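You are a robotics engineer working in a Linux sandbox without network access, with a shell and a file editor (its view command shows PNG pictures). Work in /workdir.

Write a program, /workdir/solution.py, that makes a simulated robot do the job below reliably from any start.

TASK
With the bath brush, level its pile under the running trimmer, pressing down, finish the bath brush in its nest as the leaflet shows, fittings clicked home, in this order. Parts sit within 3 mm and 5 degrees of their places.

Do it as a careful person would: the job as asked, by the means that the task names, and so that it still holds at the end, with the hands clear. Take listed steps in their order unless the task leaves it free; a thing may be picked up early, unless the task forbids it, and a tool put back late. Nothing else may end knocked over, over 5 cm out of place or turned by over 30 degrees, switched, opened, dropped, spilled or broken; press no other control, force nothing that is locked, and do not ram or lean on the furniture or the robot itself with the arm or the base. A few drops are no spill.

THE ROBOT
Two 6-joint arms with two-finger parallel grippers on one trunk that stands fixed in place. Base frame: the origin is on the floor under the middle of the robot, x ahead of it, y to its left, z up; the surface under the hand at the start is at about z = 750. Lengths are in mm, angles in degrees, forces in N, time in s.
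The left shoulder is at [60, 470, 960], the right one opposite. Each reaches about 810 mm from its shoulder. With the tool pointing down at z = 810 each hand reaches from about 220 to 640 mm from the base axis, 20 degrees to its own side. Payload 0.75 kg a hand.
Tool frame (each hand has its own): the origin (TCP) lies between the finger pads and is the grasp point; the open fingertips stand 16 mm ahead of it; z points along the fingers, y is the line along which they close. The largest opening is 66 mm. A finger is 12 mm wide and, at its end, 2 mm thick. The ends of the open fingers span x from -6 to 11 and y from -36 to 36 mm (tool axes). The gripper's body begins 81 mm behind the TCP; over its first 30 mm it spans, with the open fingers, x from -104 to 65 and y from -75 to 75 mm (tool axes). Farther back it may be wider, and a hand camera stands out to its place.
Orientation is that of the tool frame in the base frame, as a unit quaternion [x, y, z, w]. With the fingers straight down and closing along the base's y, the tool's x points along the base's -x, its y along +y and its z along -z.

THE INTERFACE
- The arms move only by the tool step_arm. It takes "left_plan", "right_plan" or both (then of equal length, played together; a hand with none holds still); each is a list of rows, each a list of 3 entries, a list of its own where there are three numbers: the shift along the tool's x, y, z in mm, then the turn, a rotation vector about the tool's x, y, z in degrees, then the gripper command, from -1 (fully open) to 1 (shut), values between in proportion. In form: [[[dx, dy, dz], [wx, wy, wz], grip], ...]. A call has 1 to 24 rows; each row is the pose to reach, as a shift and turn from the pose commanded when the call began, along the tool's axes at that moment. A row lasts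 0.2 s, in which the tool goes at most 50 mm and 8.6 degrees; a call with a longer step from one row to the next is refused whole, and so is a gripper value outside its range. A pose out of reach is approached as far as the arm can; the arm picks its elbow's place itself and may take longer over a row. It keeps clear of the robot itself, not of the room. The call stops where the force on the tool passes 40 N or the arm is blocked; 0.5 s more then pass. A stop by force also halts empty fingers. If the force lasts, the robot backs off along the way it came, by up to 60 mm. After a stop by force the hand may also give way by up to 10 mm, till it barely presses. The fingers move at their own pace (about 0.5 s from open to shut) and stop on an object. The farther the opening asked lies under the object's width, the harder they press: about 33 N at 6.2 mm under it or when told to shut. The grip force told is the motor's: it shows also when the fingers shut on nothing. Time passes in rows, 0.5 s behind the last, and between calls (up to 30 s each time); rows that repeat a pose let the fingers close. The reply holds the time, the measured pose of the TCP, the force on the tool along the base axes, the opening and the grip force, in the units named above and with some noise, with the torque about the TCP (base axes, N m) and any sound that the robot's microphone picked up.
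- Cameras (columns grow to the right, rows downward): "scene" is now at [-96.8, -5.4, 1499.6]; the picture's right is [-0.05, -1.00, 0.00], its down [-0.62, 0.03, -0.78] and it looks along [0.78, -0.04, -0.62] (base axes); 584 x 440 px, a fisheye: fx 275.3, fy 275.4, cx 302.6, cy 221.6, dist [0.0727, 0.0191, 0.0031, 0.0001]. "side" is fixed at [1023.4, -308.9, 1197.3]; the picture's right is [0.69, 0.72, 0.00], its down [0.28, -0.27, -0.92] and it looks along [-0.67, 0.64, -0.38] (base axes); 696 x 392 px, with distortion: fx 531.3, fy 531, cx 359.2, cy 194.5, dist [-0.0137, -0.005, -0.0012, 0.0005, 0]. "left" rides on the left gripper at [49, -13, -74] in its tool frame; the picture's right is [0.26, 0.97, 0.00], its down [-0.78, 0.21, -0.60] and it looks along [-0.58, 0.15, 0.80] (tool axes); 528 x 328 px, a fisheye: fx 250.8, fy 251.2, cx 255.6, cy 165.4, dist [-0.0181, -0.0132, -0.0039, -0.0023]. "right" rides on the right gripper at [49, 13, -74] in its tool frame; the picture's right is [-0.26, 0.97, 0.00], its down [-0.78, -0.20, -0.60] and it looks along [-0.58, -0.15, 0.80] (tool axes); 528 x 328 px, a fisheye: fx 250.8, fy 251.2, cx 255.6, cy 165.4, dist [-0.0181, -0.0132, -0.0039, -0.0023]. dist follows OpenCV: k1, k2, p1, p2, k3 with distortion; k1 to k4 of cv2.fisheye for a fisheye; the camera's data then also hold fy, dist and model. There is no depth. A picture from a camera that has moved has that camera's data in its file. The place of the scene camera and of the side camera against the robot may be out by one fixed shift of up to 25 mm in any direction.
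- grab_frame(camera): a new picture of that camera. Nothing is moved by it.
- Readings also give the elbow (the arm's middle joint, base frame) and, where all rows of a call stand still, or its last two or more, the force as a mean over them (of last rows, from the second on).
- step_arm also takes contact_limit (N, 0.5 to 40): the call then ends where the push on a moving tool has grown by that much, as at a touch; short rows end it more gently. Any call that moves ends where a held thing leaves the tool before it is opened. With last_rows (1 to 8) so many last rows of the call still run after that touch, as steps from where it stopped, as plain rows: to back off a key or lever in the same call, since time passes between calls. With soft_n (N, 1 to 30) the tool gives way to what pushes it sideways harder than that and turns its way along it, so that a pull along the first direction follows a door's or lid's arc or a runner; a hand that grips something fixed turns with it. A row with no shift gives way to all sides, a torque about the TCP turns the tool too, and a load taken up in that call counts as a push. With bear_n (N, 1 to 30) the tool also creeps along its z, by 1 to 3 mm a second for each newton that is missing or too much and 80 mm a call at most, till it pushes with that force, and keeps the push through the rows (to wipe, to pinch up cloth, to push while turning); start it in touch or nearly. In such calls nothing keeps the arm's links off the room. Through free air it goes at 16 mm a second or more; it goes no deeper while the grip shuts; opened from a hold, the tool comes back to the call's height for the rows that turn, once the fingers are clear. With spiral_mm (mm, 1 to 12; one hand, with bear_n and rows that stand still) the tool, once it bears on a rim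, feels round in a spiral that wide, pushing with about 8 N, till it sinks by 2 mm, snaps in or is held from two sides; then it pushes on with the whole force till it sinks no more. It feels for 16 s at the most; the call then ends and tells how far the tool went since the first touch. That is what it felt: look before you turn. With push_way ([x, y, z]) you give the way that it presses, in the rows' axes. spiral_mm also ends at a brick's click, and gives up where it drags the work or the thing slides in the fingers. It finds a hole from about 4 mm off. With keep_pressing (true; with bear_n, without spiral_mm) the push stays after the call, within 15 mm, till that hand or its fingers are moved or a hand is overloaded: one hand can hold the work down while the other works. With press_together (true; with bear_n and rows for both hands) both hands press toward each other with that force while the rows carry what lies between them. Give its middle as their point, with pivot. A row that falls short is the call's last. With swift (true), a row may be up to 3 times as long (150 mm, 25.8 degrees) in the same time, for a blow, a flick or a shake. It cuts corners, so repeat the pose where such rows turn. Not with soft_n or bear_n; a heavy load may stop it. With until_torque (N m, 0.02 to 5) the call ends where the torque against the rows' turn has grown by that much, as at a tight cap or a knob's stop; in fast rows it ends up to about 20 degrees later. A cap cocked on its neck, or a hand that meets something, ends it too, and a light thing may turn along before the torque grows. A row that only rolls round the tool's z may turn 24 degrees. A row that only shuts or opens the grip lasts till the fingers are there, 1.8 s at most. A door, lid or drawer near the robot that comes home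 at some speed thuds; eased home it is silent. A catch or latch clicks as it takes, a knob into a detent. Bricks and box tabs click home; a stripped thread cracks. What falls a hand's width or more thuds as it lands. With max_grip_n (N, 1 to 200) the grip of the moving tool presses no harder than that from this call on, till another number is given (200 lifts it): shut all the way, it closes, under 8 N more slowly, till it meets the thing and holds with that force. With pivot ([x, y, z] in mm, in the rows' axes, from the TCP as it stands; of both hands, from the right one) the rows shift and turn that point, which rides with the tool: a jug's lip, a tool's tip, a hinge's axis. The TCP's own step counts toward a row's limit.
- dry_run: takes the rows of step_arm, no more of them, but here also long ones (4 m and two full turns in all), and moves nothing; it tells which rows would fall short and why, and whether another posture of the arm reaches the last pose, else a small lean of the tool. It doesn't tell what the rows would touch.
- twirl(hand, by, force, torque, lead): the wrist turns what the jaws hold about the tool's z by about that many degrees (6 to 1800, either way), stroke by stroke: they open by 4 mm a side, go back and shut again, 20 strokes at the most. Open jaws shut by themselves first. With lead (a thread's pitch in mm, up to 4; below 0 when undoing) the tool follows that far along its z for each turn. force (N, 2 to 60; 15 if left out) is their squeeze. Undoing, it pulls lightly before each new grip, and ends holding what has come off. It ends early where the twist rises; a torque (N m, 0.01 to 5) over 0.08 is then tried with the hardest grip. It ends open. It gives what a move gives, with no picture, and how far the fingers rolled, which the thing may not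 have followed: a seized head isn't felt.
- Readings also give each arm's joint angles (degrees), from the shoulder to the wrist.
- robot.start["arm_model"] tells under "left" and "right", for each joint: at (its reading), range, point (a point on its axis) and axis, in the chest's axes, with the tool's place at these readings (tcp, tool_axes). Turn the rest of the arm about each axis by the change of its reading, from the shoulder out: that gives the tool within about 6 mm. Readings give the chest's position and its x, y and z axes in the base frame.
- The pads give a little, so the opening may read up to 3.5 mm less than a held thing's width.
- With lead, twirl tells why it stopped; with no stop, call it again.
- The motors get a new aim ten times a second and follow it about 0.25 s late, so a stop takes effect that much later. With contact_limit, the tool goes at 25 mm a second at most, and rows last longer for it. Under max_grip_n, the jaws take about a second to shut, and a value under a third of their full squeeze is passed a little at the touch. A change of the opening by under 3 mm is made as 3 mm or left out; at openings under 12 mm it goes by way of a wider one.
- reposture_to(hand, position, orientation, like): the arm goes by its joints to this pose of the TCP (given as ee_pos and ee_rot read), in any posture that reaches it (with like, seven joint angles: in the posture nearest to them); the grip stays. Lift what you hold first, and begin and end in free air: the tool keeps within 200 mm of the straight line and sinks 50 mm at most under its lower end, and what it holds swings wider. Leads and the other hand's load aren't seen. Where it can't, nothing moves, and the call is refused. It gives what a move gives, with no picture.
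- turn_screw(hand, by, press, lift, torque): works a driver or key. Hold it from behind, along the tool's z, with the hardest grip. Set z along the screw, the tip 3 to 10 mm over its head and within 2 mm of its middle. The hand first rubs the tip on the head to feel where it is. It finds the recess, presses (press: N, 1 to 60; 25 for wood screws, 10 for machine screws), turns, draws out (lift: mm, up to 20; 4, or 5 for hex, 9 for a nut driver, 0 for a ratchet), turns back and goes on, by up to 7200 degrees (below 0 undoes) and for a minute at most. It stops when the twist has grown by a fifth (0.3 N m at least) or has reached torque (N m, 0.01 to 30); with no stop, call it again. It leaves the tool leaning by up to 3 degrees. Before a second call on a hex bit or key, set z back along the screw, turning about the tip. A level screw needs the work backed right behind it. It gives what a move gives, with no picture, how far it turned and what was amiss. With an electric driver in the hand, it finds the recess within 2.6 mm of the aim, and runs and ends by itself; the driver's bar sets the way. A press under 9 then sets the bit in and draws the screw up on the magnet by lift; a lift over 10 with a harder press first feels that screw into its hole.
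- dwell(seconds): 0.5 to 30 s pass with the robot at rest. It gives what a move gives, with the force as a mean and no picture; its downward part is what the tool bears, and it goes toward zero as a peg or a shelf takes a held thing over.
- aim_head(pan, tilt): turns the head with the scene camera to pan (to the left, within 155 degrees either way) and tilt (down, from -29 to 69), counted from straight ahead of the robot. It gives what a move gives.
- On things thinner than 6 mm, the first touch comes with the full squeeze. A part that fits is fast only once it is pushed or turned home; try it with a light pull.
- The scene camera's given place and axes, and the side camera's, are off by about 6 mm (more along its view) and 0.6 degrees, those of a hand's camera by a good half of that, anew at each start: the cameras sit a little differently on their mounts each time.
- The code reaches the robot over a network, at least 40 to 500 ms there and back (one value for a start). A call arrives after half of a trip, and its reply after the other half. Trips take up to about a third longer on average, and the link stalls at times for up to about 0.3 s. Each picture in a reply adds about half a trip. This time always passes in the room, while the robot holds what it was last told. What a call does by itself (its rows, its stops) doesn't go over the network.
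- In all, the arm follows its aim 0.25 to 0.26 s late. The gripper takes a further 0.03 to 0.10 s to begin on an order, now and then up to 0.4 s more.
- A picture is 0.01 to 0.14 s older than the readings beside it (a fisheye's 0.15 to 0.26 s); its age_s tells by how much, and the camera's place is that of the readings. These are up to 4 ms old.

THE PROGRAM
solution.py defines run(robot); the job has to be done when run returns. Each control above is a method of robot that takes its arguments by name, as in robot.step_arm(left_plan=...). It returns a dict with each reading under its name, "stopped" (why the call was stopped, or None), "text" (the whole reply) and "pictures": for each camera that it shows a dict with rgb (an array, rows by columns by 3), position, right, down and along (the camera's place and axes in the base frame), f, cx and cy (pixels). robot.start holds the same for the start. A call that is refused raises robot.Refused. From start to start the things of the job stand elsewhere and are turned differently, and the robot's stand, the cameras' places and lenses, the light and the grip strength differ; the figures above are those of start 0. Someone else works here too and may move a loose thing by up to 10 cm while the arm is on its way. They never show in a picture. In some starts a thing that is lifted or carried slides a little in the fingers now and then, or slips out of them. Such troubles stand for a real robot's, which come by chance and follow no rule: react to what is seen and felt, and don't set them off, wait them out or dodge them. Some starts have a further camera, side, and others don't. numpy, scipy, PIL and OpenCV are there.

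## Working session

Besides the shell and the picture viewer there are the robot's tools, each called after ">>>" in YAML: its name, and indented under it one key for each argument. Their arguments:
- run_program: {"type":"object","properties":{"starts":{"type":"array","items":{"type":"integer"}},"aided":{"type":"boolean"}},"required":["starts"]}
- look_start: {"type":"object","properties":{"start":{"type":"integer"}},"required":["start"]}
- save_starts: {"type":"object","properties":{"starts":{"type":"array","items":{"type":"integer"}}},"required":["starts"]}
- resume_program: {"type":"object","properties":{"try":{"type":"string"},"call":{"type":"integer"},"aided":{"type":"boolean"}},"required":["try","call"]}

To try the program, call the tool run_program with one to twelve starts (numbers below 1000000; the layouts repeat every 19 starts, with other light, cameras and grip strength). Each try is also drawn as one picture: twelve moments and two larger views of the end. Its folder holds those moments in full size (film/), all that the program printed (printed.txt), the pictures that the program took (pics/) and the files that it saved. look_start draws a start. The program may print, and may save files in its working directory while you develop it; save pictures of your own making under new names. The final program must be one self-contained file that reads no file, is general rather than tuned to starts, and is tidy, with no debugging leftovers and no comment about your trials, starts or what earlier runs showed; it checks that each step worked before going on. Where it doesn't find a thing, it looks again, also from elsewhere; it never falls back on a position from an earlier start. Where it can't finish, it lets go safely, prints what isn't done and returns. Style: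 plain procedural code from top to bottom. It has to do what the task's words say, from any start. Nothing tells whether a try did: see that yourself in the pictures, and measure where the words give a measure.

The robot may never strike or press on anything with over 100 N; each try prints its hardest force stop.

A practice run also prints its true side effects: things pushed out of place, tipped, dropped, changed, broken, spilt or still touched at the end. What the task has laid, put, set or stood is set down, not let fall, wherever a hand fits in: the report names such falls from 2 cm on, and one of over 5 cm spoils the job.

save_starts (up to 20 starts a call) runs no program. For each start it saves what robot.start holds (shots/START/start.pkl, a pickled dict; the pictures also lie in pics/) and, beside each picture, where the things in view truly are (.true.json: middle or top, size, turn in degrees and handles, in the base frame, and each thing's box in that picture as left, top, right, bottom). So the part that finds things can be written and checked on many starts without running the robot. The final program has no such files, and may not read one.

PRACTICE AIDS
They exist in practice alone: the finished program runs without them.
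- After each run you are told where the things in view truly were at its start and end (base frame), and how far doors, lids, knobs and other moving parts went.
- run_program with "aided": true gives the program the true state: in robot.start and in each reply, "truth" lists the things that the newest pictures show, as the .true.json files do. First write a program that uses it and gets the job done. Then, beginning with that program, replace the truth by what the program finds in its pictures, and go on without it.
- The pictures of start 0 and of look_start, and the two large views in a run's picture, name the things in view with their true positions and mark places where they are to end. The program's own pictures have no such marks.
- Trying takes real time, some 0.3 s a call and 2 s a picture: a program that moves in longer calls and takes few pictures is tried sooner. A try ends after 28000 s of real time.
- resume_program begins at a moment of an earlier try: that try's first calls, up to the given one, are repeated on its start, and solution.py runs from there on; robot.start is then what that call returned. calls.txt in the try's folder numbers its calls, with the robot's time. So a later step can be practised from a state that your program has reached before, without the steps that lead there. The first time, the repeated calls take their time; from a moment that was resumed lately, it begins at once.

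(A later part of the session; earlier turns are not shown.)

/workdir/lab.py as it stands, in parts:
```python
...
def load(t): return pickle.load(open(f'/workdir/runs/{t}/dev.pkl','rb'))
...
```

>>> run_program:
  starts: [342,343,344,345,346,347,348,349,350,351,352,353]

```text
start 342: the program ran to its end; ended at 662 s after 426 calls; force stops 0; side effects: none; picture: runs/068_start342/film.png
truly, at the start (base frame, mm): bath brush middle [465.0, 252.0, 789.0], turned -89.0 degrees; work board middle [414.0, 163.0, 762.0], turned -89.0 degrees; wooden grip middle [362.0, 18.0, 771.0], turned -89.0 degrees; brass rivet middle [431.0, 69.0, 780.0], turned -89.0 degrees; brass rivet middle [432.0, 19.0, 780.0], turned -89.0 degrees; brass rivet middle [432.0, -31.0, 780.0], turned -89.0 degrees; red thumb pad middle [486.0, 70.0, 776.0], turned -89.0 degrees; steel eyelet middle [487.0, 20.0, 777.0], turned -89.0 degrees; white hanging loop middle [487.0, -31.0, 784.0], turned -89.0 degrees; rough brush middle [646.0, 331.0, 911.0], turned 60.0 degrees; rough brush middle [644.0, 330.0, 865.0], turned 10.0 degrees; rough brush middle [642.0, 329.0, 819.0], turned -40.0 degrees; rough brush middle [598.0, 205.0, 773.0], turned 0.0 degrees; fibre wad middle [583.0, 38.0, 754.0]; rough brush middle [639.0, 328.0, 773.0], turned -90.0 degrees; trimmed brush middle [636.0, 516.0, 869.0], turned 21.0 degrees
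truly, at the end (base frame, mm): bath brush middle [358.0, 252.0, 789.0], turned -89.0 degrees; work board middle [414.0, 163.0, 762.0], turned -89.0 degrees; wooden grip middle [359.0, 204.0, 789.0], turned -89.0 degrees; brass rivet middle [358.0, 232.0, 786.0], turned -74.0 degrees; brass rivet middle [359.0, 204.0, 786.0], turned -89.0 degrees; brass rivet middle [359.0, 177.0, 786.0], turned -79.0 degrees; red thumb pad middle [357.0, 265.0, 782.0], turned 31.0 degrees; steel eyelet middle [360.0, 147.0, 778.0], turned -121.0 degrees; white hanging loop middle [360.0, 147.0, 794.0], turned 90.0 degrees
truly, parts that move: clamp screw turns from 0 (shut) to 180 (open) degrees: 180 at the start, 180 to 180 on the way, 180 at the end; sanding drum turns from 0 (shut) to 360 (open) degrees: 381667 at the start, 381667 to 885466 on the way, 885466 at the end; trimmer head slides from -6 (shut) to 10 (open) mm: -0 at the start, -0 to -0 on the way, -0 at the end

start 343: the program ran to its end; ended at 680 s after 447 calls; force stops 0; side effects: none; picture: runs/068_start343/film.png
truly, at the start (base frame, mm): bath brush middle [374.0, 158.0, 789.0], turned -89.0 degrees; work board middle [323.0, 70.0, 762.0], turned -89.0 degrees; wooden grip middle [269.0, -76.0, 771.0], turned -89.0 degrees; brass rivet middle [339.0, -25.0, 780.0], turned -89.0 degrees; brass rivet middle [339.0, -75.0, 780.0], turned -89.0 degrees; brass rivet middle [340.0, -125.0, 780.0], turned -89.0 degrees; red thumb pad middle [394.0, -25.0, 776.0], turned -89.0 degrees; steel eyelet middle [394.0, -75.0, 777.0], turned -89.0 degrees; white hanging loop middle [395.0, -125.0, 784.0], turned -89.0 degrees; fibre wad middle [483.0, -62.0, 754.0]; matted fibre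 clump middle [531.0, -89.0, 757.0], turned -90.0 degrees; fibre wad middle [543.0, -136.0, 756.0]; fibre wad middle [493.0, -13.0, 754.0]; fibre wad middle [553.0, -181.0, 757.0]; matted fibre clump middle [530.0, -33.0, 761.0], turned -90.0 degrees; matted fibre clump middle [567.0, -110.0, 759.0], turned -90.0 degrees
truly, at the end (base frame, mm): bath brush middle [266.0, 157.0, 789.0], turned -89.0 degrees; work board middle [323.0, 70.0, 762.0], turned -90.0 degrees; wooden grip middle [267.0, 110.0, 789.0], turned -89.0 degrees; brass rivet middle [267.0, 137.0, 786.0], turned -104.0 degrees; brass rivet middle [267.0, 110.0, 786.0], turned -59.0 degrees; brass rivet middle [268.0, 82.0, 786.0], turned -61.0 degrees; red thumb pad middle [266.0, 170.0, 782.0], turned 18.0 degrees; steel eyelet middle [268.0, 52.0, 778.0], turned -59.0 degrees; white hanging loop middle [268.0, 52.0, 794.0], turned -90.0 degrees
truly, parts that move: clamp screw turns from 0 (shut) to 180 (open) degrees: 180 at the start, 180 to 180 on the way, 180 at the end; sanding drum turns from 0 (shut) to 360 (open) degrees: 291811 at the start, 291811 to 876797 on the way, 876797 at the end; trimmer head slides from -6 (shut) to 10 (open) mm: -0 at the start, -0 to -0 on the way, -0 at the end

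start 344: the program ran to its end; ended at 668 s after 453 calls; force stops 0; side effects: none; picture: runs/068_start344/film.png
truly, at the start (base frame, mm): bath brush middle [417.0, 127.0, 789.0], turned -91.0 degrees; work board middle [363.0, 40.0, 762.0], turned -91.0 degrees; wooden grip middle [304.0, -104.0, 771.0], turned -91.0 degrees; brass rivet middle [375.0, -55.0, 780.0], turned -91.0 degrees; brass rivet middle [374.0, -105.0, 780.0], turned -91.0 degrees; brass rivet middle [373.0, -155.0, 780.0], turned -91.0 degrees; red thumb pad middle [430.0, -57.0, 776.0], turned -91.0 degrees; steel eyelet middle [429.0, -107.0, 777.0], turned -91.0 degrees; white hanging loop middle [428.0, -157.0, 784.0], turned -91.0 degrees; rough brush middle [596.0, 181.0, 911.0], turned 60.0 degrees; rough brush middle [594.0, 180.0, 865.0], turned 10.0 degrees; rough brush middle [592.0, 179.0, 819.0], turned -40.0 degrees; fibre wad middle [533.0, -112.0, 754.0]; rough brush middle [575.0, 57.0, 773.0], turned 8.0 degrees; fibre wad middle [543.0, -63.0, 754.0]; rough brush middle [589.0, 178.0, 773.0], turned -90.0 degrees
truly, at the end (base frame, mm): bath brush middle [309.0, 129.0, 789.0], turned -91.0 degrees; work board middle [362.0, 40.0, 762.0], turned -91.0 degrees; wooden grip middle [307.0, 81.0, 789.0], turned -91.0 degrees; brass rivet middle [308.0, 109.0, 786.0], turned -77.0 degrees; brass rivet middle [308.0, 81.0, 786.0], turned -65.0 degrees; brass rivet middle [307.0, 54.0, 786.0], turned -62.0 degrees; red thumb pad middle [309.0, 142.0, 782.0], turned -60.0 degrees; steel eyelet middle [306.0, 24.0, 778.0], turned -60.0 degrees; white hanging loop middle [306.0, 24.0, 794.0], turned -92.0 degrees
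truly, parts that move: clamp screw turns from 0 (shut) to 180 (open) degrees: 180 at the start, 180 to 180 on the way, 180 at the end; trimmer head slides from -6 (shut) to 10 (open) mm: -0 at the start, -0.1 to -0 on the way, -0.1 at the end; sanding drum turns from 0 (shut) to 360 (open) degrees: 320928 at the start, 320928 to 789965 on the way, 789965 at the end

start 345: the program ran to its end; ended at 677 s after 472 calls; force stops 0; side effects: none; picture: runs/068_start345/film.png
truly, at the start (base frame, mm): bath brush middle [403.0, 164.0, 789.0], turned -89.0 degrees; work board middle [352.0, 76.0, 762.0], turned -89.0 degrees; wooden grip middle [300.0, -70.0, 771.0], turned -89.0 degrees; brass rivet middle [369.0, -19.0, 780.0], turned -89.0 degrees; brass rivet middle [370.0, -69.0, 780.0], turned -89.0 degrees; brass rivet middle [371.0, -119.0, 780.0], turned -89.0 degrees; red thumb pad middle [424.0, -18.0, 776.0], turned -89.0 degrees; steel eyelet middle [425.0, -68.0, 777.0], turned -89.0 degrees; white hanging loop middle [426.0, -119.0, 784.0], turned -89.0 degrees; rough brush middle [596.0, 231.0, 911.0], turned 60.0 degrees; rough brush middle [594.0, 230.0, 865.0], turned 10.0 degrees; fibre wad middle [533.0, -62.0, 754.0]; fibre wad middle [543.0, -13.0, 754.0]; rough brush middle [563.0, 106.0, 773.0], turned 2.0 degrees; rough brush middle [592.0, 229.0, 819.0], turned -40.0 degrees; matted fibre clump middle [581.0, -89.0, 757.0], turned -90.0 degrees
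truly, at the end (base frame, mm): bath brush middle [295.0, 162.0, 789.0], turned -89.0 degrees; work board middle [352.0, 75.0, 762.0], turned -89.0 degrees; wooden grip middle [296.0, 114.0, 789.0], turned -89.0 degrees; brass rivet middle [296.0, 142.0, 786.0], turned -104.0 degrees; brass rivet middle [296.0, 115.0, 786.0], turned -72.0 degrees; brass rivet middle [296.0, 87.0, 786.0], turned -57.0 degrees; red thumb pad middle [295.0, 175.0, 782.0], turned 15.0 degrees; steel eyelet middle [297.0, 57.0, 778.0], turned -59.0 degrees; white hanging loop middle [297.0, 57.0, 794.0], turned -89.0 degrees
truly, parts that move: clamp screw turns from 0 (shut) to 180 (open) degrees: 180 at the start, 180 to 180 on the way, 180 at the end; sanding drum turns from 0 (shut) to 360 (open) degrees: 287232 at the start, 287232 to 868560 on the way, 868560 at the end; trimmer head slides from -6 (shut) to 10 (open) mm: -0 at the start, -0 to -0 on the way, -0 at the end

start 346: the program ran to its end; ended at 661 s after 430 calls; force stops 0; side effects: none; picture: runs/068_start346/film.png
truly, at the start (base frame, mm): bath brush middle [407.0, 192.0, 789.0], turned -86.0 degrees; work board middle [361.0, 100.0, 762.0], turned -86.0 degrees; wooden grip middle [317.0, -48.0, 771.0], turned -86.0 degrees; brass rivet middle [383.0, 7.0, 780.0], turned -86.0 degrees; brass rivet middle [387.0, -43.0, 780.0], turned -86.0 degrees; brass rivet middle [391.0, -93.0, 780.0], turned -86.0 degrees; red thumb pad middle [438.0, 11.0, 776.0], turned -86.0 degrees; steel eyelet middle [442.0, -39.0, 777.0], turned -86.0 degrees; white hanging loop middle [446.0, -89.0, 784.0], turned -86.0 degrees; rough brush middle [596.0, 231.0, 911.0], turned 60.0 degrees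; rough brush middle [594.0, 230.0, 865.0], turned 10.0 degrees; rough brush middle [592.0, 229.0, 819.0], turned -40.0 degrees; rough brush middle [550.0, 110.0, 773.0], turned 1.0 degrees; fibre wad middle [533.0, -62.0, 754.0]; fibre wad middle [543.0, -13.0, 754.0]; rough brush middle [589.0, 228.0, 773.0], turned -90.0 degrees
truly, at the end (base frame, mm): bath brush middle [301.0, 184.0, 789.0], turned -86.0 degrees; work board middle [361.0, 100.0, 762.0], turned -86.0 degrees; wooden grip middle [304.0, 136.0, 789.0], turned -86.0 degrees; brass rivet middle [302.0, 164.0, 786.0], turned -87.0 degrees; brass rivet middle [304.0, 136.0, 786.0], turned -83.0 degrees; brass rivet middle [306.0, 109.0, 786.0], turned -72.0 degrees; red thumb pad middle [300.0, 197.0, 782.0], turned 49.0 degrees; steel eyelet middle [308.0, 79.0, 778.0], turned -55.0 degrees; white hanging loop middle [308.0, 79.0, 794.0], turned -86.0 degrees
truly, parts that move: clamp screw turns from 0 (shut) to 180 (open) degrees: 180 at the start, 180 to 180 on the way, 180 at the end; sanding drum turns from 0 (shut) to 360 (open) degrees: 305290 at the start, 305290 to 825216 on the way, 825216 at the end; trimmer head slides from -6 (shut) to 10 (open) mm: -0 at the start, -0 to -0 on the way, -0 at the end
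Mishap: the left arm was stopped on its way

start 347: the program ran to its end; ended at 862 s after 515 calls; force stops 0; side effects: none; picture: runs/068_start347/film.png
truly, at the start (base frame, mm): bath brush middle [447.0, 31.0, 789.0], turned -89.0 degrees; work board middle [397.0, -58.0, 762.0], turned -89.0 degrees; wooden grip middle [345.0, -204.0, 771.0], turned -89.0 degrees; brass rivet middle [414.0, -153.0, 780.0], turned -89.0 degrees; brass rivet middle [415.0, -203.0, 780.0], turned -89.0 degrees; brass rivet middle [416.0, -253.0, 780.0], turned -89.0 degrees; red thumb pad middle [469.0, -151.0, 776.0], turned -89.0 degrees; steel eyelet middle [470.0, -201.0, 777.0], turned -89.0 degrees; white hanging loop middle [471.0, -252.0, 784.0], turned -89.0 degrees; fibre wad middle [653.0, -281.0, 757.0]; fibre wad middle [583.0, -162.0, 754.0]; fibre wad middle [643.0, -236.0, 756.0]; matted fibre clump middle [631.0, -189.0, 757.0], turned -90.0 degrees; matted fibre clump middle [700.0, -348.0, 773.0], turned -90.0 degrees; matted fibre clump middle [695.0, -297.0, 766.0], turned -90.0 degrees; matted fibre clump middle [667.0, -210.0, 759.0], turned -90.0 degrees
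truly, at the end (base frame, mm): bath brush middle [340.0, 30.0, 789.0], turned -89.0 degrees; work board middle [397.0, -58.0, 762.0], turned -89.0 degrees; wooden grip middle [341.0, -17.0, 789.0], turned -89.0 degrees; brass rivet middle [341.0, 10.0, 786.0], turned -74.0 degrees; brass rivet middle [341.0, -17.0, 786.0], turned -68.0 degrees; brass rivet middle [342.0, -45.0, 786.0], turned -53.0 degrees; red thumb pad middle [340.0, 43.0, 782.0], turned -58.0 degrees; steel eyelet middle [342.0, -75.0, 778.0], turned -74.0 degrees; white hanging loop middle [342.0, -75.0, 794.0], turned -89.0 degrees
truly, parts that move: clamp screw turns from 0 (shut) to 180 (open) degrees: 180 at the start, 180 to 180 on the way, 180 at the end; trimmer head slides from -6 (shut) to 10 (open) mm: -0 at the start, -0.1 to -0 on the way, -0.1 at the end; sanding drum turns from 0 (shut) to 360 (open) degrees: 341059 at the start, 341059 to 1.41835e+06 on the way, 1.41835e+06 at the end

start 348: the program ran to its end; ended at 831 s after 456 calls; force stops 0; side effects: none; picture: runs/068_start348/film.png
truly, at the start (base frame, mm): bath brush middle [445.0, 157.0, 789.0], turned -89.0 degrees; work board middle [394.0, 68.0, 762.0], turned -89.0 degrees; wooden grip middle [341.0, -77.0, 771.0], turned -89.0 degrees; brass rivet middle [410.0, -27.0, 780.0], turned -89.0 degrees; brass rivet middle [411.0, -77.0, 780.0], turned -89.0 degrees; brass rivet middle [411.0, -127.0, 780.0], turned -89.0 degrees; red thumb pad middle [465.0, -26.0, 776.0], turned -89.0 degrees; steel eyelet middle [466.0, -76.0, 777.0], turned -89.0 degrees; white hanging loop middle [466.0, -126.0, 784.0], turned -89.0 degrees; rough brush middle [646.0, 231.0, 911.0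], turned 60.0 degrees; rough brush middle [598.0, 105.0, 773.0], turned 0.0 degrees; rough brush middle [644.0, 230.0, 865.0], turned 10.0 degrees; rough brush middle [642.0, 229.0, 819.0], turned -40.0 degrees; fibre wad middle [583.0, -62.0, 754.0]; fibre wad middle [593.0, -13.0, 754.0]; rough brush middle [639.0, 228.0, 773.0], turned -90.0 degrees
truly, at the end (base frame, mm): bath brush middle [338.0, 154.0, 789.0], turned -90.0 degrees; work board middle [394.0, 68.0, 762.0], turned -89.0 degrees; wooden grip middle [339.0, 107.0, 789.0], turned -90.0 degrees; brass rivet middle [338.0, 134.0, 786.0], turned -82.0 degrees; brass rivet middle [338.0, 107.0, 786.0], turned -74.0 degrees; brass rivet middle [339.0, 79.0, 786.0], turned -75.0 degrees; red thumb pad middle [338.0, 167.0, 782.0], turned 61.0 degrees; steel eyelet middle [339.0, 49.0, 778.0], turned -59.0 degrees; white hanging loop middle [339.0, 49.0, 794.0], turned -90.0 degrees
truly, parts that move: clamp screw turns from 0 (shut) to 180 (open) degrees: 180 at the start, 180 to 180 on the way, 180 at the end; trimmer head slides from -6 (shut) to 10 (open) mm: -0 at the start, -0.1 to -0 on the way, -0.1 at the end; sanding drum turns from 0 (shut) to 360 (open) degrees: 631507 at the start, 631507 to 1.12134e+06 on the way, 1.12134e+06 at the end
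Mishap: the left arm was stopped on its way
Mishap: the brush has left the fingers

start 349: the program ran to its end; ended at 682 s after 459 calls; force stops 0; side effects: none; picture: runs/068_start349/film.png
truly, at the start (base frame, mm): bath brush middle [453.0, 113.0, 789.0], turned -92.0 degrees; work board middle [398.0, 27.0, 762.0], turned -92.0 degrees; wooden grip middle [339.0, -117.0, 771.0], turned -92.0 degrees; brass rivet middle [410.0, -69.0, 780.0], turned -92.0 degrees; brass rivet middle [409.0, -119.0, 780.0], turned -92.0 degrees; brass rivet middle [407.0, -169.0, 780.0], turned -92.0 degrees; red thumb pad middle [465.0, -71.0, 776.0], turned -92.0 degrees; steel eyelet middle [464.0, -121.0, 777.0], turned -92.0 degrees; white hanging loop middle [462.0, -171.0, 784.0], turned -92.0 degrees; rough brush middle [646.0, 181.0, 911.0], turned 60.0 degrees; rough brush middle [644.0, 180.0, 865.0], turned 10.0 degrees; rough brush middle [583.0, 55.0, 773.0], turned 3.0 degrees; rough brush middle [642.0, 179.0, 819.0], turned -40.0 degrees; rough brush middle [639.0, 178.0, 773.0], turned -90.0 degrees; fibre wad middle [593.0, -63.0, 754.0]; fibre wad middle [583.0, -112.0, 754.0]
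truly, at the end (base frame, mm): bath brush middle [347.0, 116.0, 789.0], turned -92.0 degrees; work board middle [398.0, 26.0, 762.0], turned -92.0 degrees; wooden grip middle [345.0, 69.0, 789.0], turned -92.0 degrees; brass rivet middle [346.0, 96.0, 786.0], turned -81.0 degrees; brass rivet middle [345.0, 69.0, 786.0], turned -77.0 degrees; brass rivet middle [344.0, 41.0, 786.0], turned -76.0 degrees; red thumb pad middle [347.0, 129.0, 782.0], turned -62.0 degrees; steel eyelet middle [343.0, 11.0, 778.0], turned -77.0 degrees; white hanging loop middle [343.0, 11.0, 794.0], turned -92.0 degrees
truly, parts that move: clamp screw turns from 0 (shut) to 180 (open) degrees: 180 at the start, 180 to 180 on the way, 180 at the end; trimmer head slides from -6 (shut) to 10 (open) mm: -0 at the start, -0.1 to -0 on the way, -0.1 at the end; sanding drum turns from 0 (shut) to 360 (open) degrees: 404391 at the start, 404391 to 934282 on the way, 934282 at the end

start 350: the program ran to its end; ended at 662 s after 463 calls; force stops 0; side effects: none; picture: runs/068_start350/film.png
truly, at the start (base frame, mm): bath brush middle [402.0, 135.0, 789.0], turned -88.0 degrees; work board middle [354.0, 45.0, 762.0], turned -88.0 degrees; wooden grip middle [304.0, -102.0, 771.0], turned -88.0 degrees; brass rivet middle [372.0, -50.0, 780.0], turned -88.0 degrees; brass rivet middle [374.0, -100.0, 780.0], turned -88.0 degrees; brass rivet middle [376.0, -150.0, 780.0], turned -88.0 degrees; red thumb pad middle [427.0, -48.0, 776.0], turned -88.0 degrees; steel eyelet middle [429.0, -98.0, 777.0], turned -88.0 degrees; white hanging loop middle [431.0, -148.0, 784.0], turned -88.0 degrees; rough brush middle [596.0, 231.0, 911.0], turned 60.0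 degrees; rough brush middle [594.0, 230.0, 865.0], turned 10.0 degrees; rough brush middle [571.0, 104.0, 773.0], turned 1.0 degrees; rough brush middle [592.0, 229.0, 819.0], turned -40.0 degrees; fibre wad middle [543.0, -13.0, 754.0]; rough brush middle [589.0, 228.0, 773.0], turned -90.0 degrees; fibre wad middle [533.0, -62.0, 754.0]
truly, at the end (base frame, mm): bath brush middle [296.0, 131.0, 789.0], turned -88.0 degrees; work board middle [354.0, 45.0, 762.0], turned -88.0 degrees; wooden grip middle [297.0, 83.0, 789.0], turned -88.0 degrees; brass rivet middle [297.0, 111.0, 786.0], turned -71.0 degrees; brass rivet middle [298.0, 83.0, 786.0], turned -71.0 degrees; brass rivet middle [299.0, 56.0, 786.0], turned -73.0 degrees; red thumb pad middle [296.0, 144.0, 782.0], turned -59.0 degrees; steel eyelet middle [300.0, 26.0, 778.0], turned -58.0 degrees; white hanging loop middle [300.0, 26.0, 794.0], turned -90.0 degrees
truly, parts that move: clamp screw turns from 0 (shut) to 180 (open) degrees: 180 at the start, 180 to 180 on the way, 180 at the end; sanding drum turns from 0 (shut) to 360 (open) degrees: 323808 at the start, 323808 to 855283 on the way, 855283 at the end; trimmer head slides from -6 (shut) to 10 (open) mm: -0 at the start, -0 to -0 on the way, -0 at the end

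start 351: the program ran to its end; ended at 600 s after 424 calls; force stops 0; side effects: none; picture: runs/068_start351/film.png
truly, at the start (base frame, mm): bath brush middle [371.0, 226.0, 789.0], turned -91.0 degrees; work board middle [318.0, 139.0, 762.0], turned -91.0 degrees; wooden grip middle [261.0, -5.0, 771.0], turned -91.0 degrees; brass rivet middle [332.0, 44.0, 780.0], turned -91.0 degrees; brass rivet middle [331.0, -6.0, 780.0], turned -91.0 degrees; brass rivet middle [330.0, -56.0, 780.0], turned -91.0 degrees; red thumb pad middle [387.0, 43.0, 776.0], turned -91.0 degrees; steel eyelet middle [386.0, -7.0, 777.0], turned -91.0 degrees; white hanging loop middle [385.0, -58.0, 784.0], turned -91.0 degrees; rough brush middle [546.0, 281.0, 911.0], turned 60.0 degrees; rough brush middle [544.0, 280.0, 865.0], turned 10.0 degrees; rough brush middle [542.0, 279.0, 819.0], turned -40.0 degrees; rough brush middle [499.0, 155.0, 773.0], turned -1.0 degrees; rough brush middle [539.0, 278.0, 773.0], turned -90.0 degrees; fibre wad middle [483.0, -12.0, 754.0]; fibre wad middle [493.0, 37.0, 754.0]
truly, at the end (base frame, mm): bath brush middle [264.0, 226.0, 789.0], turned -91.0 degrees; work board middle [318.0, 139.0, 762.0], turned -91.0 degrees; wooden grip middle [263.0, 178.0, 789.0], turned -91.0 degrees; brass rivet middle [264.0, 206.0, 786.0], turned -75.0 degrees; brass rivet middle [263.0, 178.0, 786.0], turned -106.0 degrees; brass rivet middle [263.0, 151.0, 786.0], turned -91.0 degrees; red thumb pad middle [264.0, 239.0, 782.0], turned 58.0 degrees; steel eyelet middle [262.0, 121.0, 778.0], turned -121.0 degrees; white hanging loop middle [262.0, 120.0, 794.0], turned -91.0 degrees
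truly, parts that move: clamp screw turns from 0 (shut) to 180 (open) degrees: 180 at the start, 180 to 180 on the way, 180 at the end; sanding drum turns from 0 (shut) to 360 (open) degrees: 295181 at the start, 295181 to 832704 on the way, 832704 at the end; trimmer head slides from -6 (shut) to 10 (open) mm: -0 at the start, -0 to -0 on the way, -0 at the end

start 352: the program ran to its end; ended at 719 s after 436 calls; force stops 0; side effects: none; picture: runs/068_start352/film.png
truly, at the start (base frame, mm): bath brush middle [444.0, 102.0, 789.0], turned -89.0 degrees; work board middle [394.0, 13.0, 762.0], turned -89.0 degrees; wooden grip middle [340.0, -133.0, 771.0], turned -89.0 degrees; brass rivet middle [410.0, -82.0, 780.0], turned -89.0 degrees; brass rivet middle [410.0, -132.0, 780.0], turned -89.0 degrees; brass rivet middle [411.0, -182.0, 780.0], turned -89.0 degrees; red thumb pad middle [465.0, -81.0, 776.0], turned -89.0 degrees; steel eyelet middle [465.0, -131.0, 777.0], turned -89.0 degrees; white hanging loop middle [466.0, -181.0, 784.0], turned -89.0 degrees; fibre wad middle [583.0, -112.0, 754.0]; fibre wad middle [653.0, -231.0, 757.0]; fibre wad middle [643.0, -186.0, 756.0]; rough brush middle [646.0, 181.0, 911.0], turned 60.0 degrees; matted fibre clump middle [631.0, -139.0, 757.0], turned -90.0 degrees; rough brush middle [644.0, 180.0, 865.0], turned 10.0 degrees; matted fibre clump middle [695.0, -247.0, 766.0], turned -90.0 degrees
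truly, at the end (base frame, mm): bath brush middle [337.0, 100.0, 789.0], turned -89.0 degrees; work board middle [393.0, 13.0, 762.0], turned -89.0 degrees; wooden grip middle [337.0, 53.0, 789.0], turned -90.0 degrees; brass rivet middle [337.0, 80.0, 786.0], turned -73.0 degrees; brass rivet middle [337.0, 53.0, 786.0], turned -73.0 degrees; brass rivet middle [338.0, 25.0, 786.0], turned -58.0 degrees; red thumb pad middle [337.0, 113.0, 782.0], turned -60.0 degrees; steel eyelet middle [338.0, -5.0, 778.0], turned -59.0 degrees; white hanging loop middle [338.0, -5.0, 794.0], turned -90.0 degrees
truly, parts that move: clamp screw turns from 0 (shut) to 180 (open) degrees: 180 at the start, 180 to 180 on the way, 180 at the end; trimmer head slides from -6 (shut) to 10 (open) mm: -0 at the start, -0.1 to -0 on the way, -0.1 at the end; sanding drum turns from 0 (shut) to 360 (open) degrees: 416803 at the start, 416803 to 1.03753e+06 on the way, 1.03753e+06 at the end

start 353: the program ran to its end; ended at 708 s after 472 calls; force stops 0; side effects: none; picture: runs/068_start353/film.png
truly, at the start (base frame, mm): bath brush middle [460.0, 183.0, 789.0], turned -93.0 degrees; work board middle [404.0, 98.0, 762.0], turned -93.0 degrees; wooden grip middle [341.0, -44.0, 771.0], turned -93.0 degrees; brass rivet middle [414.0, 2.0, 780.0], turned -93.0 degrees; brass rivet middle [411.0, -48.0, 780.0], turned -93.0 degrees; brass rivet middle [408.0, -98.0, 780.0], turned -93.0 degrees; red thumb pad middle [469.0, -1.0, 776.0], turned -93.0 degrees; steel eyelet middle [466.0, -51.0, 777.0], turned -93.0 degrees; white hanging loop middle [463.0, -101.0, 784.0], turned -93.0 degrees; fibre wad middle [583.0, -12.0, 754.0]; fibre wad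 middle [593.0, 37.0, 754.0]; matted fibre clump middle [631.0, -39.0, 757.0], turned -90.0 degrees; fibre wad middle [643.0, -86.0, 756.0]; matted fibre clump middle [630.0, 17.0, 761.0], turned -90.0 degrees; rough brush middle [646.0, 281.0, 911.0], turned 60.0 degrees; fibre wad middle [653.0, -131.0, 757.0]
truly, at the end (base frame, mm): bath brush middle [352.0, 187.0, 789.0], turned -93.0 degrees; work board middle [403.0, 98.0, 762.0], turned -93.0 degrees; wooden grip middle [350.0, 140.0, 789.0], turned -93.0 degrees; brass rivet middle [351.0, 167.0, 786.0], turned -108.0 degrees; brass rivet middle [350.0, 140.0, 786.0], turned -94.0 degrees; brass rivet middle [348.0, 112.0, 786.0], turned -48.0 degrees; red thumb pad middle [353.0, 200.0, 782.0], turned -120.0 degrees; steel eyelet middle [347.0, 82.0, 778.0], turned -79.0 degrees; white hanging loop middle [347.0, 82.0, 794.0], turned -93.0 degrees
truly, parts that move: clamp screw turns from 0 (shut) to 180 (open) degrees: 180 at the start, 180 to 180 on the way, 180 at the end; sanding drum turns from 0 (shut) to 360 (open) degrees: 289565 at the start, 289565 to 844426 on the way, 844426 at the end; trimmer head slides from -6 (shut) to 10 (open) mm: -0 at the start, -0 to -0 on the way, -0 at the end
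```

```bash
cd /workdir; cp solution.py keep/final_068.py; ls runs/068_start346; ls runs/068_start346/pics | head -70 | tr '\n' ' '; ls runs/068_start346/pics | wc -l; ls runs/068_start346/film; head -5 runs/068_start346/calls.txt; cat pc.py; for s in 346 348; do grep -n -i "stop\|thud\|left the\|slip" runs/068_start$s/calls.txt | cut -c1-250 | head; done
```

```text
calls.txt
film
film.png
pics
printed.txt
solution.py
000_left.json 000_left.png 000_right.json 000_right.png 000_scene.json 000_scene.png 000_side.json 000_side.png 002_left.json 002_left.png 004_left.json 004_left.png 007_left.json 007_left.png 009_left.json 009_left.png 012_left.json 012_left.png 014_right.json 014_right.png 016_right.json 016_right.png 019_right.json 019_right.png 021_right.json 021_right.png 024_right.json 024_right.png 026_scene.json 026_scene.png 027_left.json 027_left.png 028_right.json 028_right.png 031_left.json 031_left.png 033_left.json 033_left.png 036_left.json 036_left.png 039_left.json 039_left.png 043_left.json 043_left.png 045_left.json 045_left.png 049_left.json 049_left.png 052_left.json 052_left.png 054_left.json 054_left.png 058_left.json 058_left.png 060_left.json 060_left.png 063_left.json 063_left.png 064_left.json 064_left.png 065_left.json 065_left.png 067_left.json 067_left.png 068_left.json 068_left.png 069_left.json 069_left.png 072_left.json 072_left.png 334
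00_0s.png
01_25s.png
02_63s.png
03_91s.png
04_119s.png
05_152s.png
06_217s.png
07_271s.png
08_338s.png
09_422s.png
10_585s.png
11_661s.png
1 0.8 s reposture_to
2 0.9 s grab_frame
3 4.0 s step_arm
4 4.1 s grab_frame
5 7.0 s step_arm
exec(open('lab.py').read())
ims=[]; keep=[]
def side_view(pic):
    eye=between('trimmer','right camera')[:3,3]; x,y=local('brush')[:2,3]
    u,z=np.meshgrid(np.arange(-55,56.),np.arange(54,14,-1.))
    T=between('right camera','trimmer')@flat(x,y,0,heading(eye-(x,y,0)))
    return cv2.remap(pic['smooth'],np.float32(project(pic,put(T,np.dstack([0*u,u,z])))),None,cv2.INTER_LINEAR)
for t in runs(sys.argv[1]):
    d=load(t); L=lines(t,'> stroke'); R=[n for n,l in lines(t,'look r')]
    for n,l in lines(t,"> pile_top")[-1:]:
        a=b=n; state(d,n)
        A,B=side_view(getpic(d,a)[1]),side_view(getpic(d,b)[1])
        D=np.clip(norm(A-B,axis=2)*4,0,255)[...,None].repeat(3,2); keep.append((t,n,A,B))
        im=cv2.resize(np.uint8(255*(B/255)**.7),None,fx=3,fy=3,interpolation=cv2.INTER_CUBIC)
        im[3*(54-38),::6]=(255,0,0); cv2.putText(im,t[-3:],(3,12),0,.4,(255,255,0),1); ims.append(im)
sheet(ims,4); pickle.dump(keep,open('/tmp/pc.pkl','wb'))
```

View /workdir/runs/068_start348/film.png

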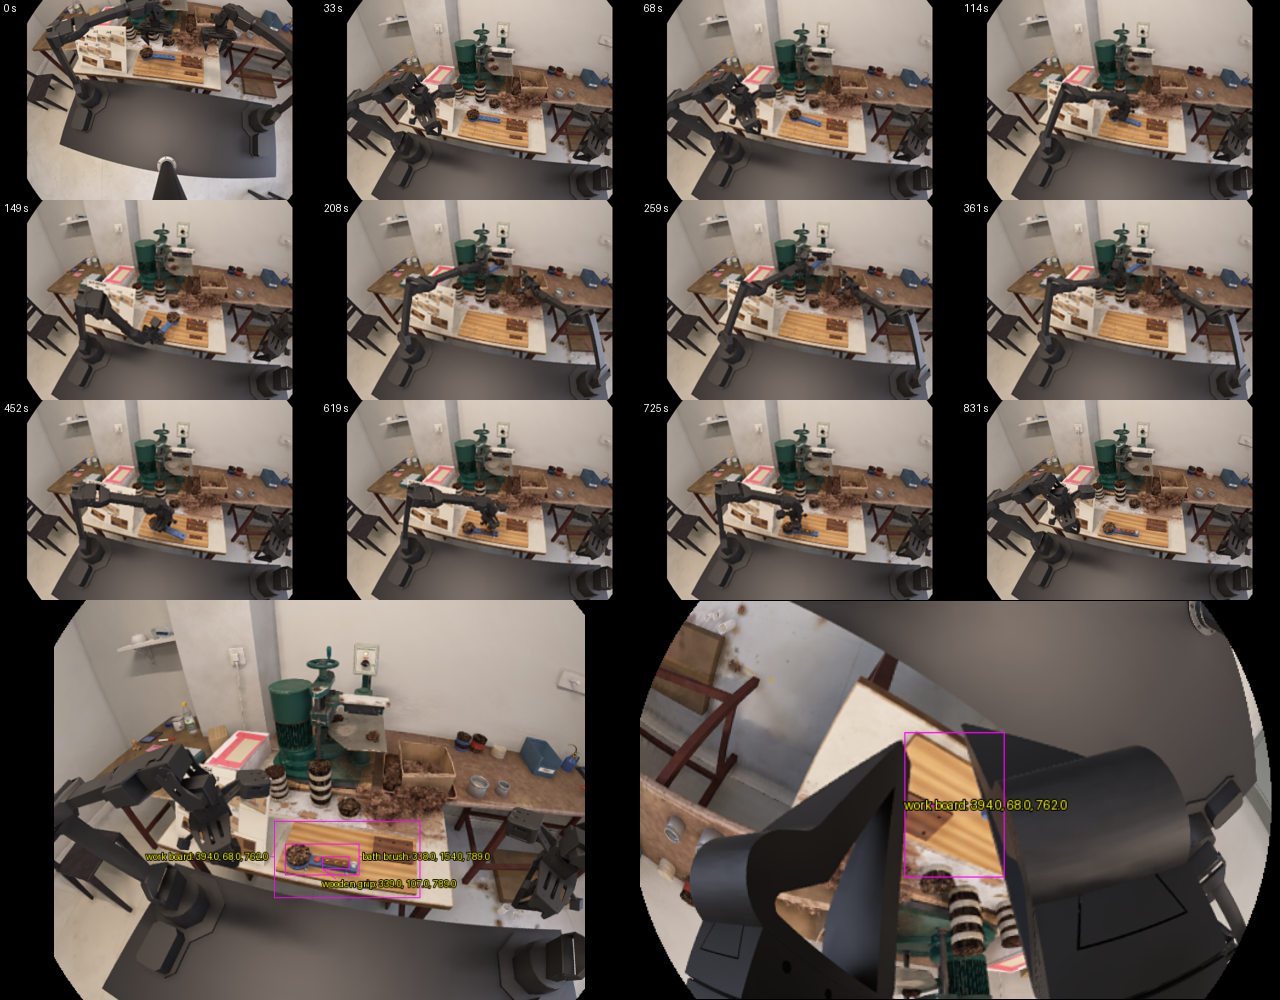

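```bash
cd /workdir; cat runs/068_start346/pics/028_right.json | head -c 700; echo; cat > pf.py <<'E'
import glob,json,sys,cv2,numpy as np
ims=[]
for t in sorted(glob.glob(f'runs/{sys.argv[1]}_*')):
    c=[]
    for f in sorted(glob.glob(t+'/pics/*_right.json')):
        j=json.load(open(f)); n=int(f.split('/')[-1][:3])
        if n>40 and abs(j['along'][2])<0.4 and 990<j['position'][2]<1075: c.append((n,f,j))
    print(t[-3:],[a[0] for a in c])
    row=[]
    im=cv2.imread(c[-1][1].replace('.json','.png'))
    b,g,r=cv2.split(cv2.GaussianBlur(np.float32(im),(0,0),1))
    m=np.uint8((b>1.35*r+5)&(b>1.12*g))
    m[:, :130]=0; m[:,400:]=0
    k,lab,st,cen=cv2.connectedComponentsWithStats(m)
    i=1+st[1:,4].argmax(); x,y=cen[i]
    j=c[-1][2]; ang=np.degrees(np.arctan2(j['right'][2],-j['down'][2]))
    for n,f,_ in (c[0],c[-1]):
        im=cv2.imread(f.replace('.json','.png'))
        M=cv2.getRotationMatrix2D((float(x),float(y)),ang,2.0); M[:,2]+=(170-x,105-y)
        o=cv2.warpAffine(im,M,(380,160),flags=cv2.INTER_CUBIC); o=np.uint8(255*(o/255)**.75)
        cv2.putText(o,f'{t[-3:]} call {n}',(3,12),0,.4,(0,255,255),1); ims.append(o)
cv2.imwrite('/tmp/m.jpg',np.vstack([np.hstack(ims[i:i+4]) for i in range(0,len(ims),4)]),[1,92])
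E
python pf.py 068; sed -n 26,110p runs/068_start348/calls.txt | awk '{printf "%s:%s:%s ",$1,$2,substr($4,1,4)}'; echo; ls runs/068_start346/pics/*.png | sed 's/.*\///; s/.png//' | tr '\n' ' '
```

```text
{"position": [70.5, -293.9, 1182.8], "right": [-0.5056, 0.8583, 0.0876], "down": [0.675, 0.3303, 0.6598], "along": [0.5374, 0.3927, -0.7463], "f": 250.8, "cx": 255.6, "cy": 165.4, "fy": 251.2, "dist": [-0.0181, -0.0132, -0.0039, -0.0023], "model": "fisheye", "age_s": 0.189}
342 [85, 113, 130, 149, 169, 182]
343 [84, 112, 129, 149, 172, 185]
344 [91, 119, 136, 154, 175, 187]
345 [93, 122, 139, 158, 179, 191]
346 [95, 124, 139, 158, 178, 190]
347 [89, 114, 138, 159, 180, 192, 204, 224, 236, 244, 264, 276]
348 [128, 158, 173, 191, 212, 224]
349 [103, 134, 153, 174, 195, 207]
350 [101, 132, 148, 169, 192, 204]
351 [88, 119, 136, 156, 176, 189]
352 [89, 124, 143, 165, 189, 201]
353 [86, 114, 131, 149, 168, 180]
26:45.9:grab 27:48.4:step 28:48.7:grab 29:50.3:step 30:51.8:step 31:52.1:grab 32:55.0:step 33:55.4:grab 34:58.5:step 35:60.0:step 36:61.9:step 37:63.0:repo 38:67.7:step 39:70.7:step 40:71.1:grab 41:78.5:step 42:78.9:grab 43:81.2:step 44:81.6:grab 45:83.2:step 46:84.7:step 47:85.0:grab 48:87.9:step 49:88.9:repo 50:90.4:step 51:92.3:step 52:97.2:step 53:100.2:step 54:100.5:grab 55:108.3:step 56:108.6:grab 57:111.0:step 58:111.3:grab 59:112.9:step 60:114.4:step 61:114.7:grab 62:117.6:step 63:118.0:grab 64:124.4:step 65:126.0:step 66:126.4:grab 67:129.0:step 68:129.4:grab 69:131.2:step 70:133.1:step 71:133.4:grab 72:138.1:step 73:138.5:grab 74:141.3:step 75:141.7:grab 76:143.7:step 77:145.1:step 78:145.5:grab 79:148.6:step 80:149.0:grab 81:155.2:step 82:155.6:grab 83:157.5:step 84:157.8:grab 85:160.9:step 86:161.2:grab 87:164.1:step 88:164.4:grab 89:165.1:grab 90:166.0:grab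 91:169.6:step 92:169.9:grab 93:170.6:grab 94:171.5:grab 95:174.1:step 96:174.5:grab 97:175.3:grab 98:176.1:grab 99:178.1:step 100:180.0:step 101:180.3:grab 102:186.5:step 103:186.9:grab 104:189.6:step 105:189.9:grab 106:193.3:step 107:193.6:grab 108:195.9:step 109:196.2:grab 110:196.9:grab 
000_left 000_right 000_scene 000_side 002_left 004_left 007_left 009_left 012_left 014_right 016_right 019_right 021_right 024_right 026_scene 027_left 028_right 031_left 033_left 036_left 039_left 043_left 045_left 049_left 052_left 054_left 058_left 060_left 063_left 064_left 065_left 067_left 068_left 069_left 072_left 073_left 074_left 076_left 077_left 078_left 081_left 083_left 084_left 085_left 089_left 093_right 095_right 098_left 100_left 104_left 112_left 115_left 117_left 120_left 123_left 124_right 139_right 145_left 149_left 151_left 153_left 157_left 158_right 178_right 186_left 189_left 190_right 195_left 197_left 200_left 208_left 211_left 213_left 215_left 216_left 219_left 222_left 225_left 227_left 229_left 232_left 235_left 237_left 240_left 242_left 251_right 255_left 257_left 259_left 261_left 263_left 265_left 267_left 272_left 275_left 277_left 279_left 282_left 284_left 287_left 289_left 291_left 295_left 298_left 300_left 307_left 309_left 311_left 314_left 316_left 318_left 320_left 322_left 324_left 329_left 332_left 334_left 339_left 343_right 345_right 348_right 350_right 352_right 354_right 356_right 359_right 362_right 366_left 368_left 373_left 375_left 377_left 380_left 382_left 386_left 388_left 390_left 392_left 395_left 397_left 403_left 407_right 409_right 412_right 414_right 416_right 418_right 421_right 423_right 427_right 430_left 432_left 437_left 440_right 442_right 445_right 448_right 450_right 452_right 455_right 458_right 461_right 464_left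 466_left 470_left 472_left 475_left 
```

View /tmp/m.jpg

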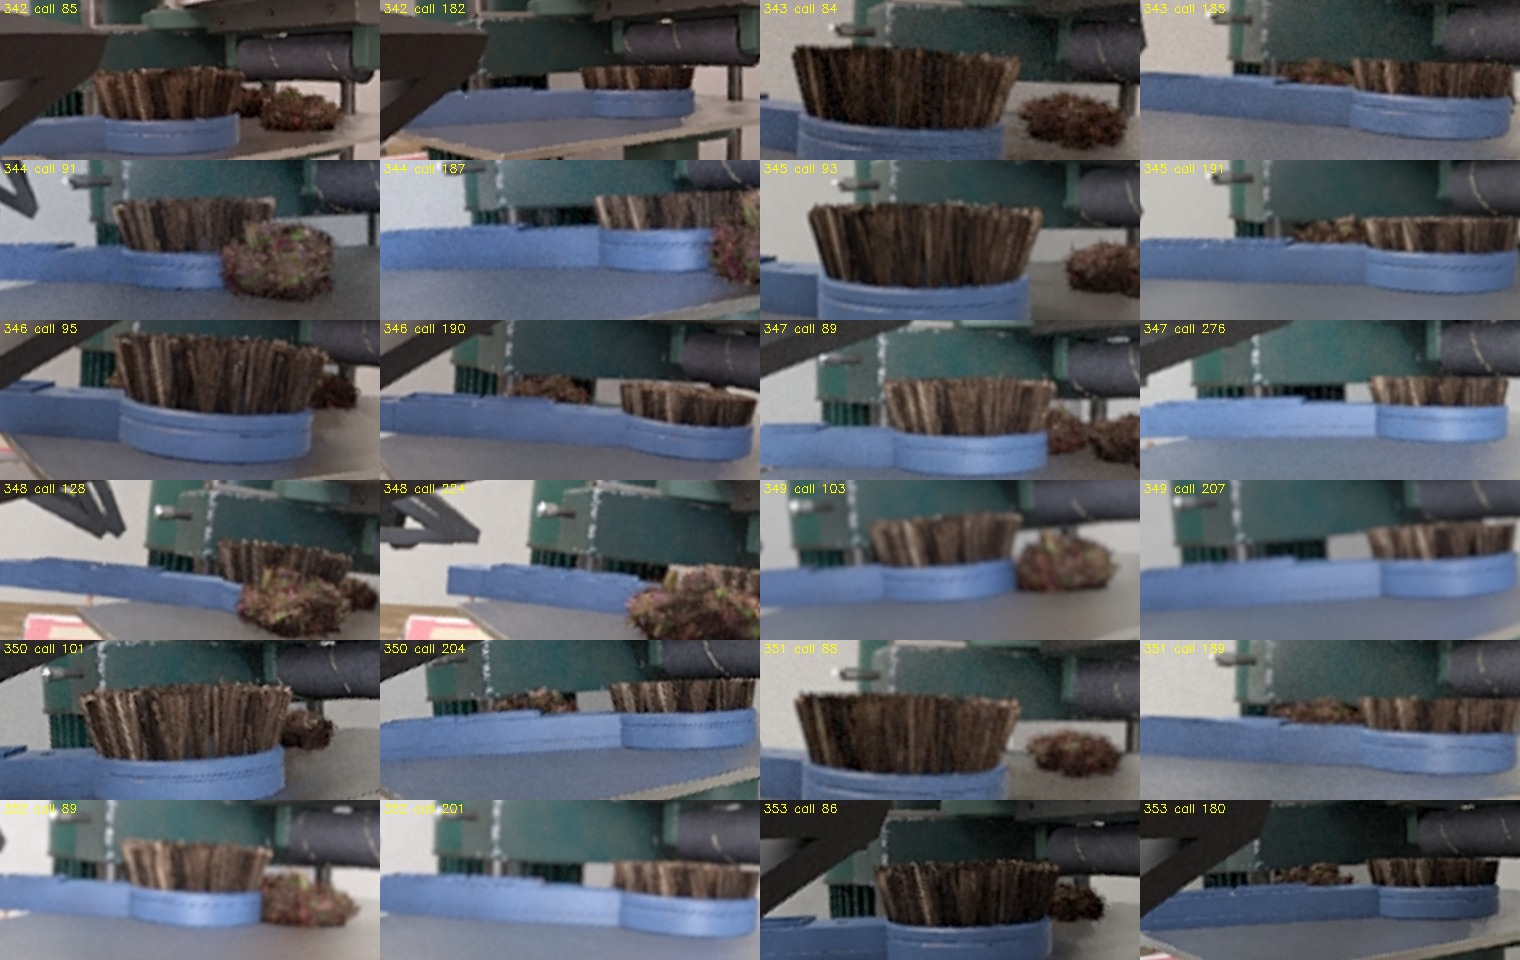

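```bash
cd /workdir; sed -i 's/for n,f,_ in (c\[0\],c\[-1\]):/for n,f,_ in (c[-1],):/; s/ang,2.0); M\[:,2\]+=(170-x,105-y)/ang,3.4); M[:,2]+=(0-x,150-y)/; s/(380,160)/(500,230)/; s/ims\[i:i+4\]) for i in range(0,len(ims),4)/ims[i:i+3]) for i in range(0,len(ims),3)/' pf.py; python pf.py 068 >/dev/null
python - <<'E'
import cv2,numpy as np,glob
ims=[]
for s,ns in ((348,(33,40,42,47,54,56,58,61)),(346,(54,58,60,63,67,72,76,81))):
    for n in ns:
        f=glob.glob(f'/workdir/runs/068_start{s}/pics/{n:03d}_*.png')[0]
        o=cv2.resize(cv2.imread(f),(396,246),interpolation=cv2.INTER_AREA); cv2.putText(o,f'{s} {f.split("/")[-1][:-4]}',(3,14),0,.5,(0,255,255),1); ims.append(o)
cv2.imwrite('/tmp/n.jpg',np.vstack([np.hstack(ims[i:i+4]) for i in range(0,len(ims),4)]),[1,88])
E
grep -n repos runs/068_start346/calls.txt; for s in 342 343 344 345 347 348 349 350 351 352 353; do echo $s $(grep repos runs/068_start$s/calls.txt | awk '{print $1}'); done
```

```text
1:1 0.8 s reposture_to
11:11 13.4 s reposture_to
213:213 340.9 s reposture_to
342 1 11
343 1 11
344 1 11
345 1 11
347 1 11
348 1 11 37 49
349 1 11
350 1 11
351 1 11
352 1 11
353 1 11Traceback (most recent call last):
  File "<stdin>", line 5, in <module>
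IndexError: list index out of range
```

View /tmp/m.jpg

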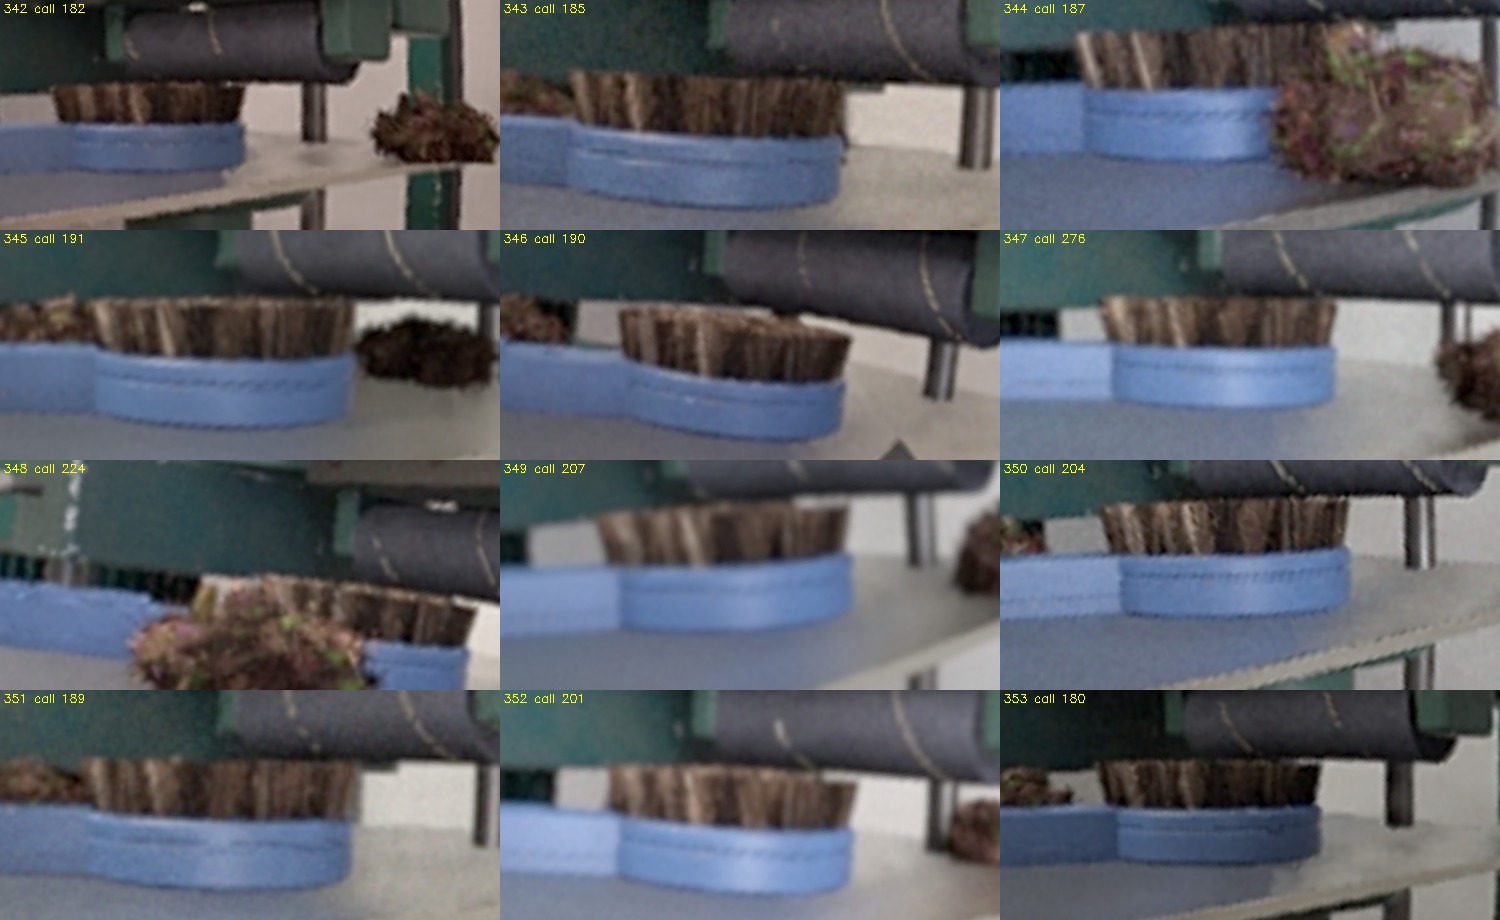

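View /tmp/n.jpg

```text
The path /tmp/n.jpg does not exist. Please provide a valid path.
```

```bash
cd /workdir; python - <<'E'
import cv2,numpy as np,glob
ims=[]
for s,a,b in ((348,31,58),(346,197,222)):
    fs=[f for f in sorted(glob.glob(f'/workdir/runs/068_start{s}/pics/*.png')) if a<=int(f.split('/')[-1][:3])<=b][:8]
    for f in fs:
        o=cv2.resize(cv2.imread(f),(396,246),interpolation=cv2.INTER_AREA); cv2.putText(o,f'{s} {f.split("/")[-1][:-4]}',(3,14),0,.5,(0,255,255),1); ims.append(o)
    while len(ims)%4: ims.append(0*ims[0])
cv2.imwrite('/tmp/n.jpg',np.vstack([np.hstack(ims[i:i+4]) for i in range(0,len(ims),4)]),[1,88])
E
sed -n 198,225p runs/068_start346/calls.txt | tr '\n' ';'; echo; cmp solution.py runs/068_start346/solution.py && echo same; cat runs/068_*/printed.txt
```

```text
198 316.2 s step_arm;199 316.3 s grab_frame;200 320.9 s step_arm;201 321.0 s grab_frame;202 323.0 s step_arm;203 323.0 s grab_frame;204 324.3 s step_arm;205 326.0 s step_arm;206 326.1 s grab_frame;207 328.6 s step_arm;208 328.7 s grab_frame;209 334.7 s step_arm;210 337.2 s step_arm;211 338.4 s step_arm;212 340.0 s step_arm;213 340.9 s reposture_to;214 345.9 s step_arm;215 349.1 s step_arm;216 349.1 s grab_frame;217 353.3 s step_arm;218 357.0 s step_arm;219 357.1 s grab_frame;220 359.3 s step_arm;221 359.4 s grab_frame;222 360.8 s step_arm;223 360.9 s grab_frame;224 363.4 s step_arm;225 363.5 s grab_frame;
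same
Mishap: the left arm was stopped on its way
Mishap: the left arm was stopped on its way
Mishap: the brush has left the fingers
```

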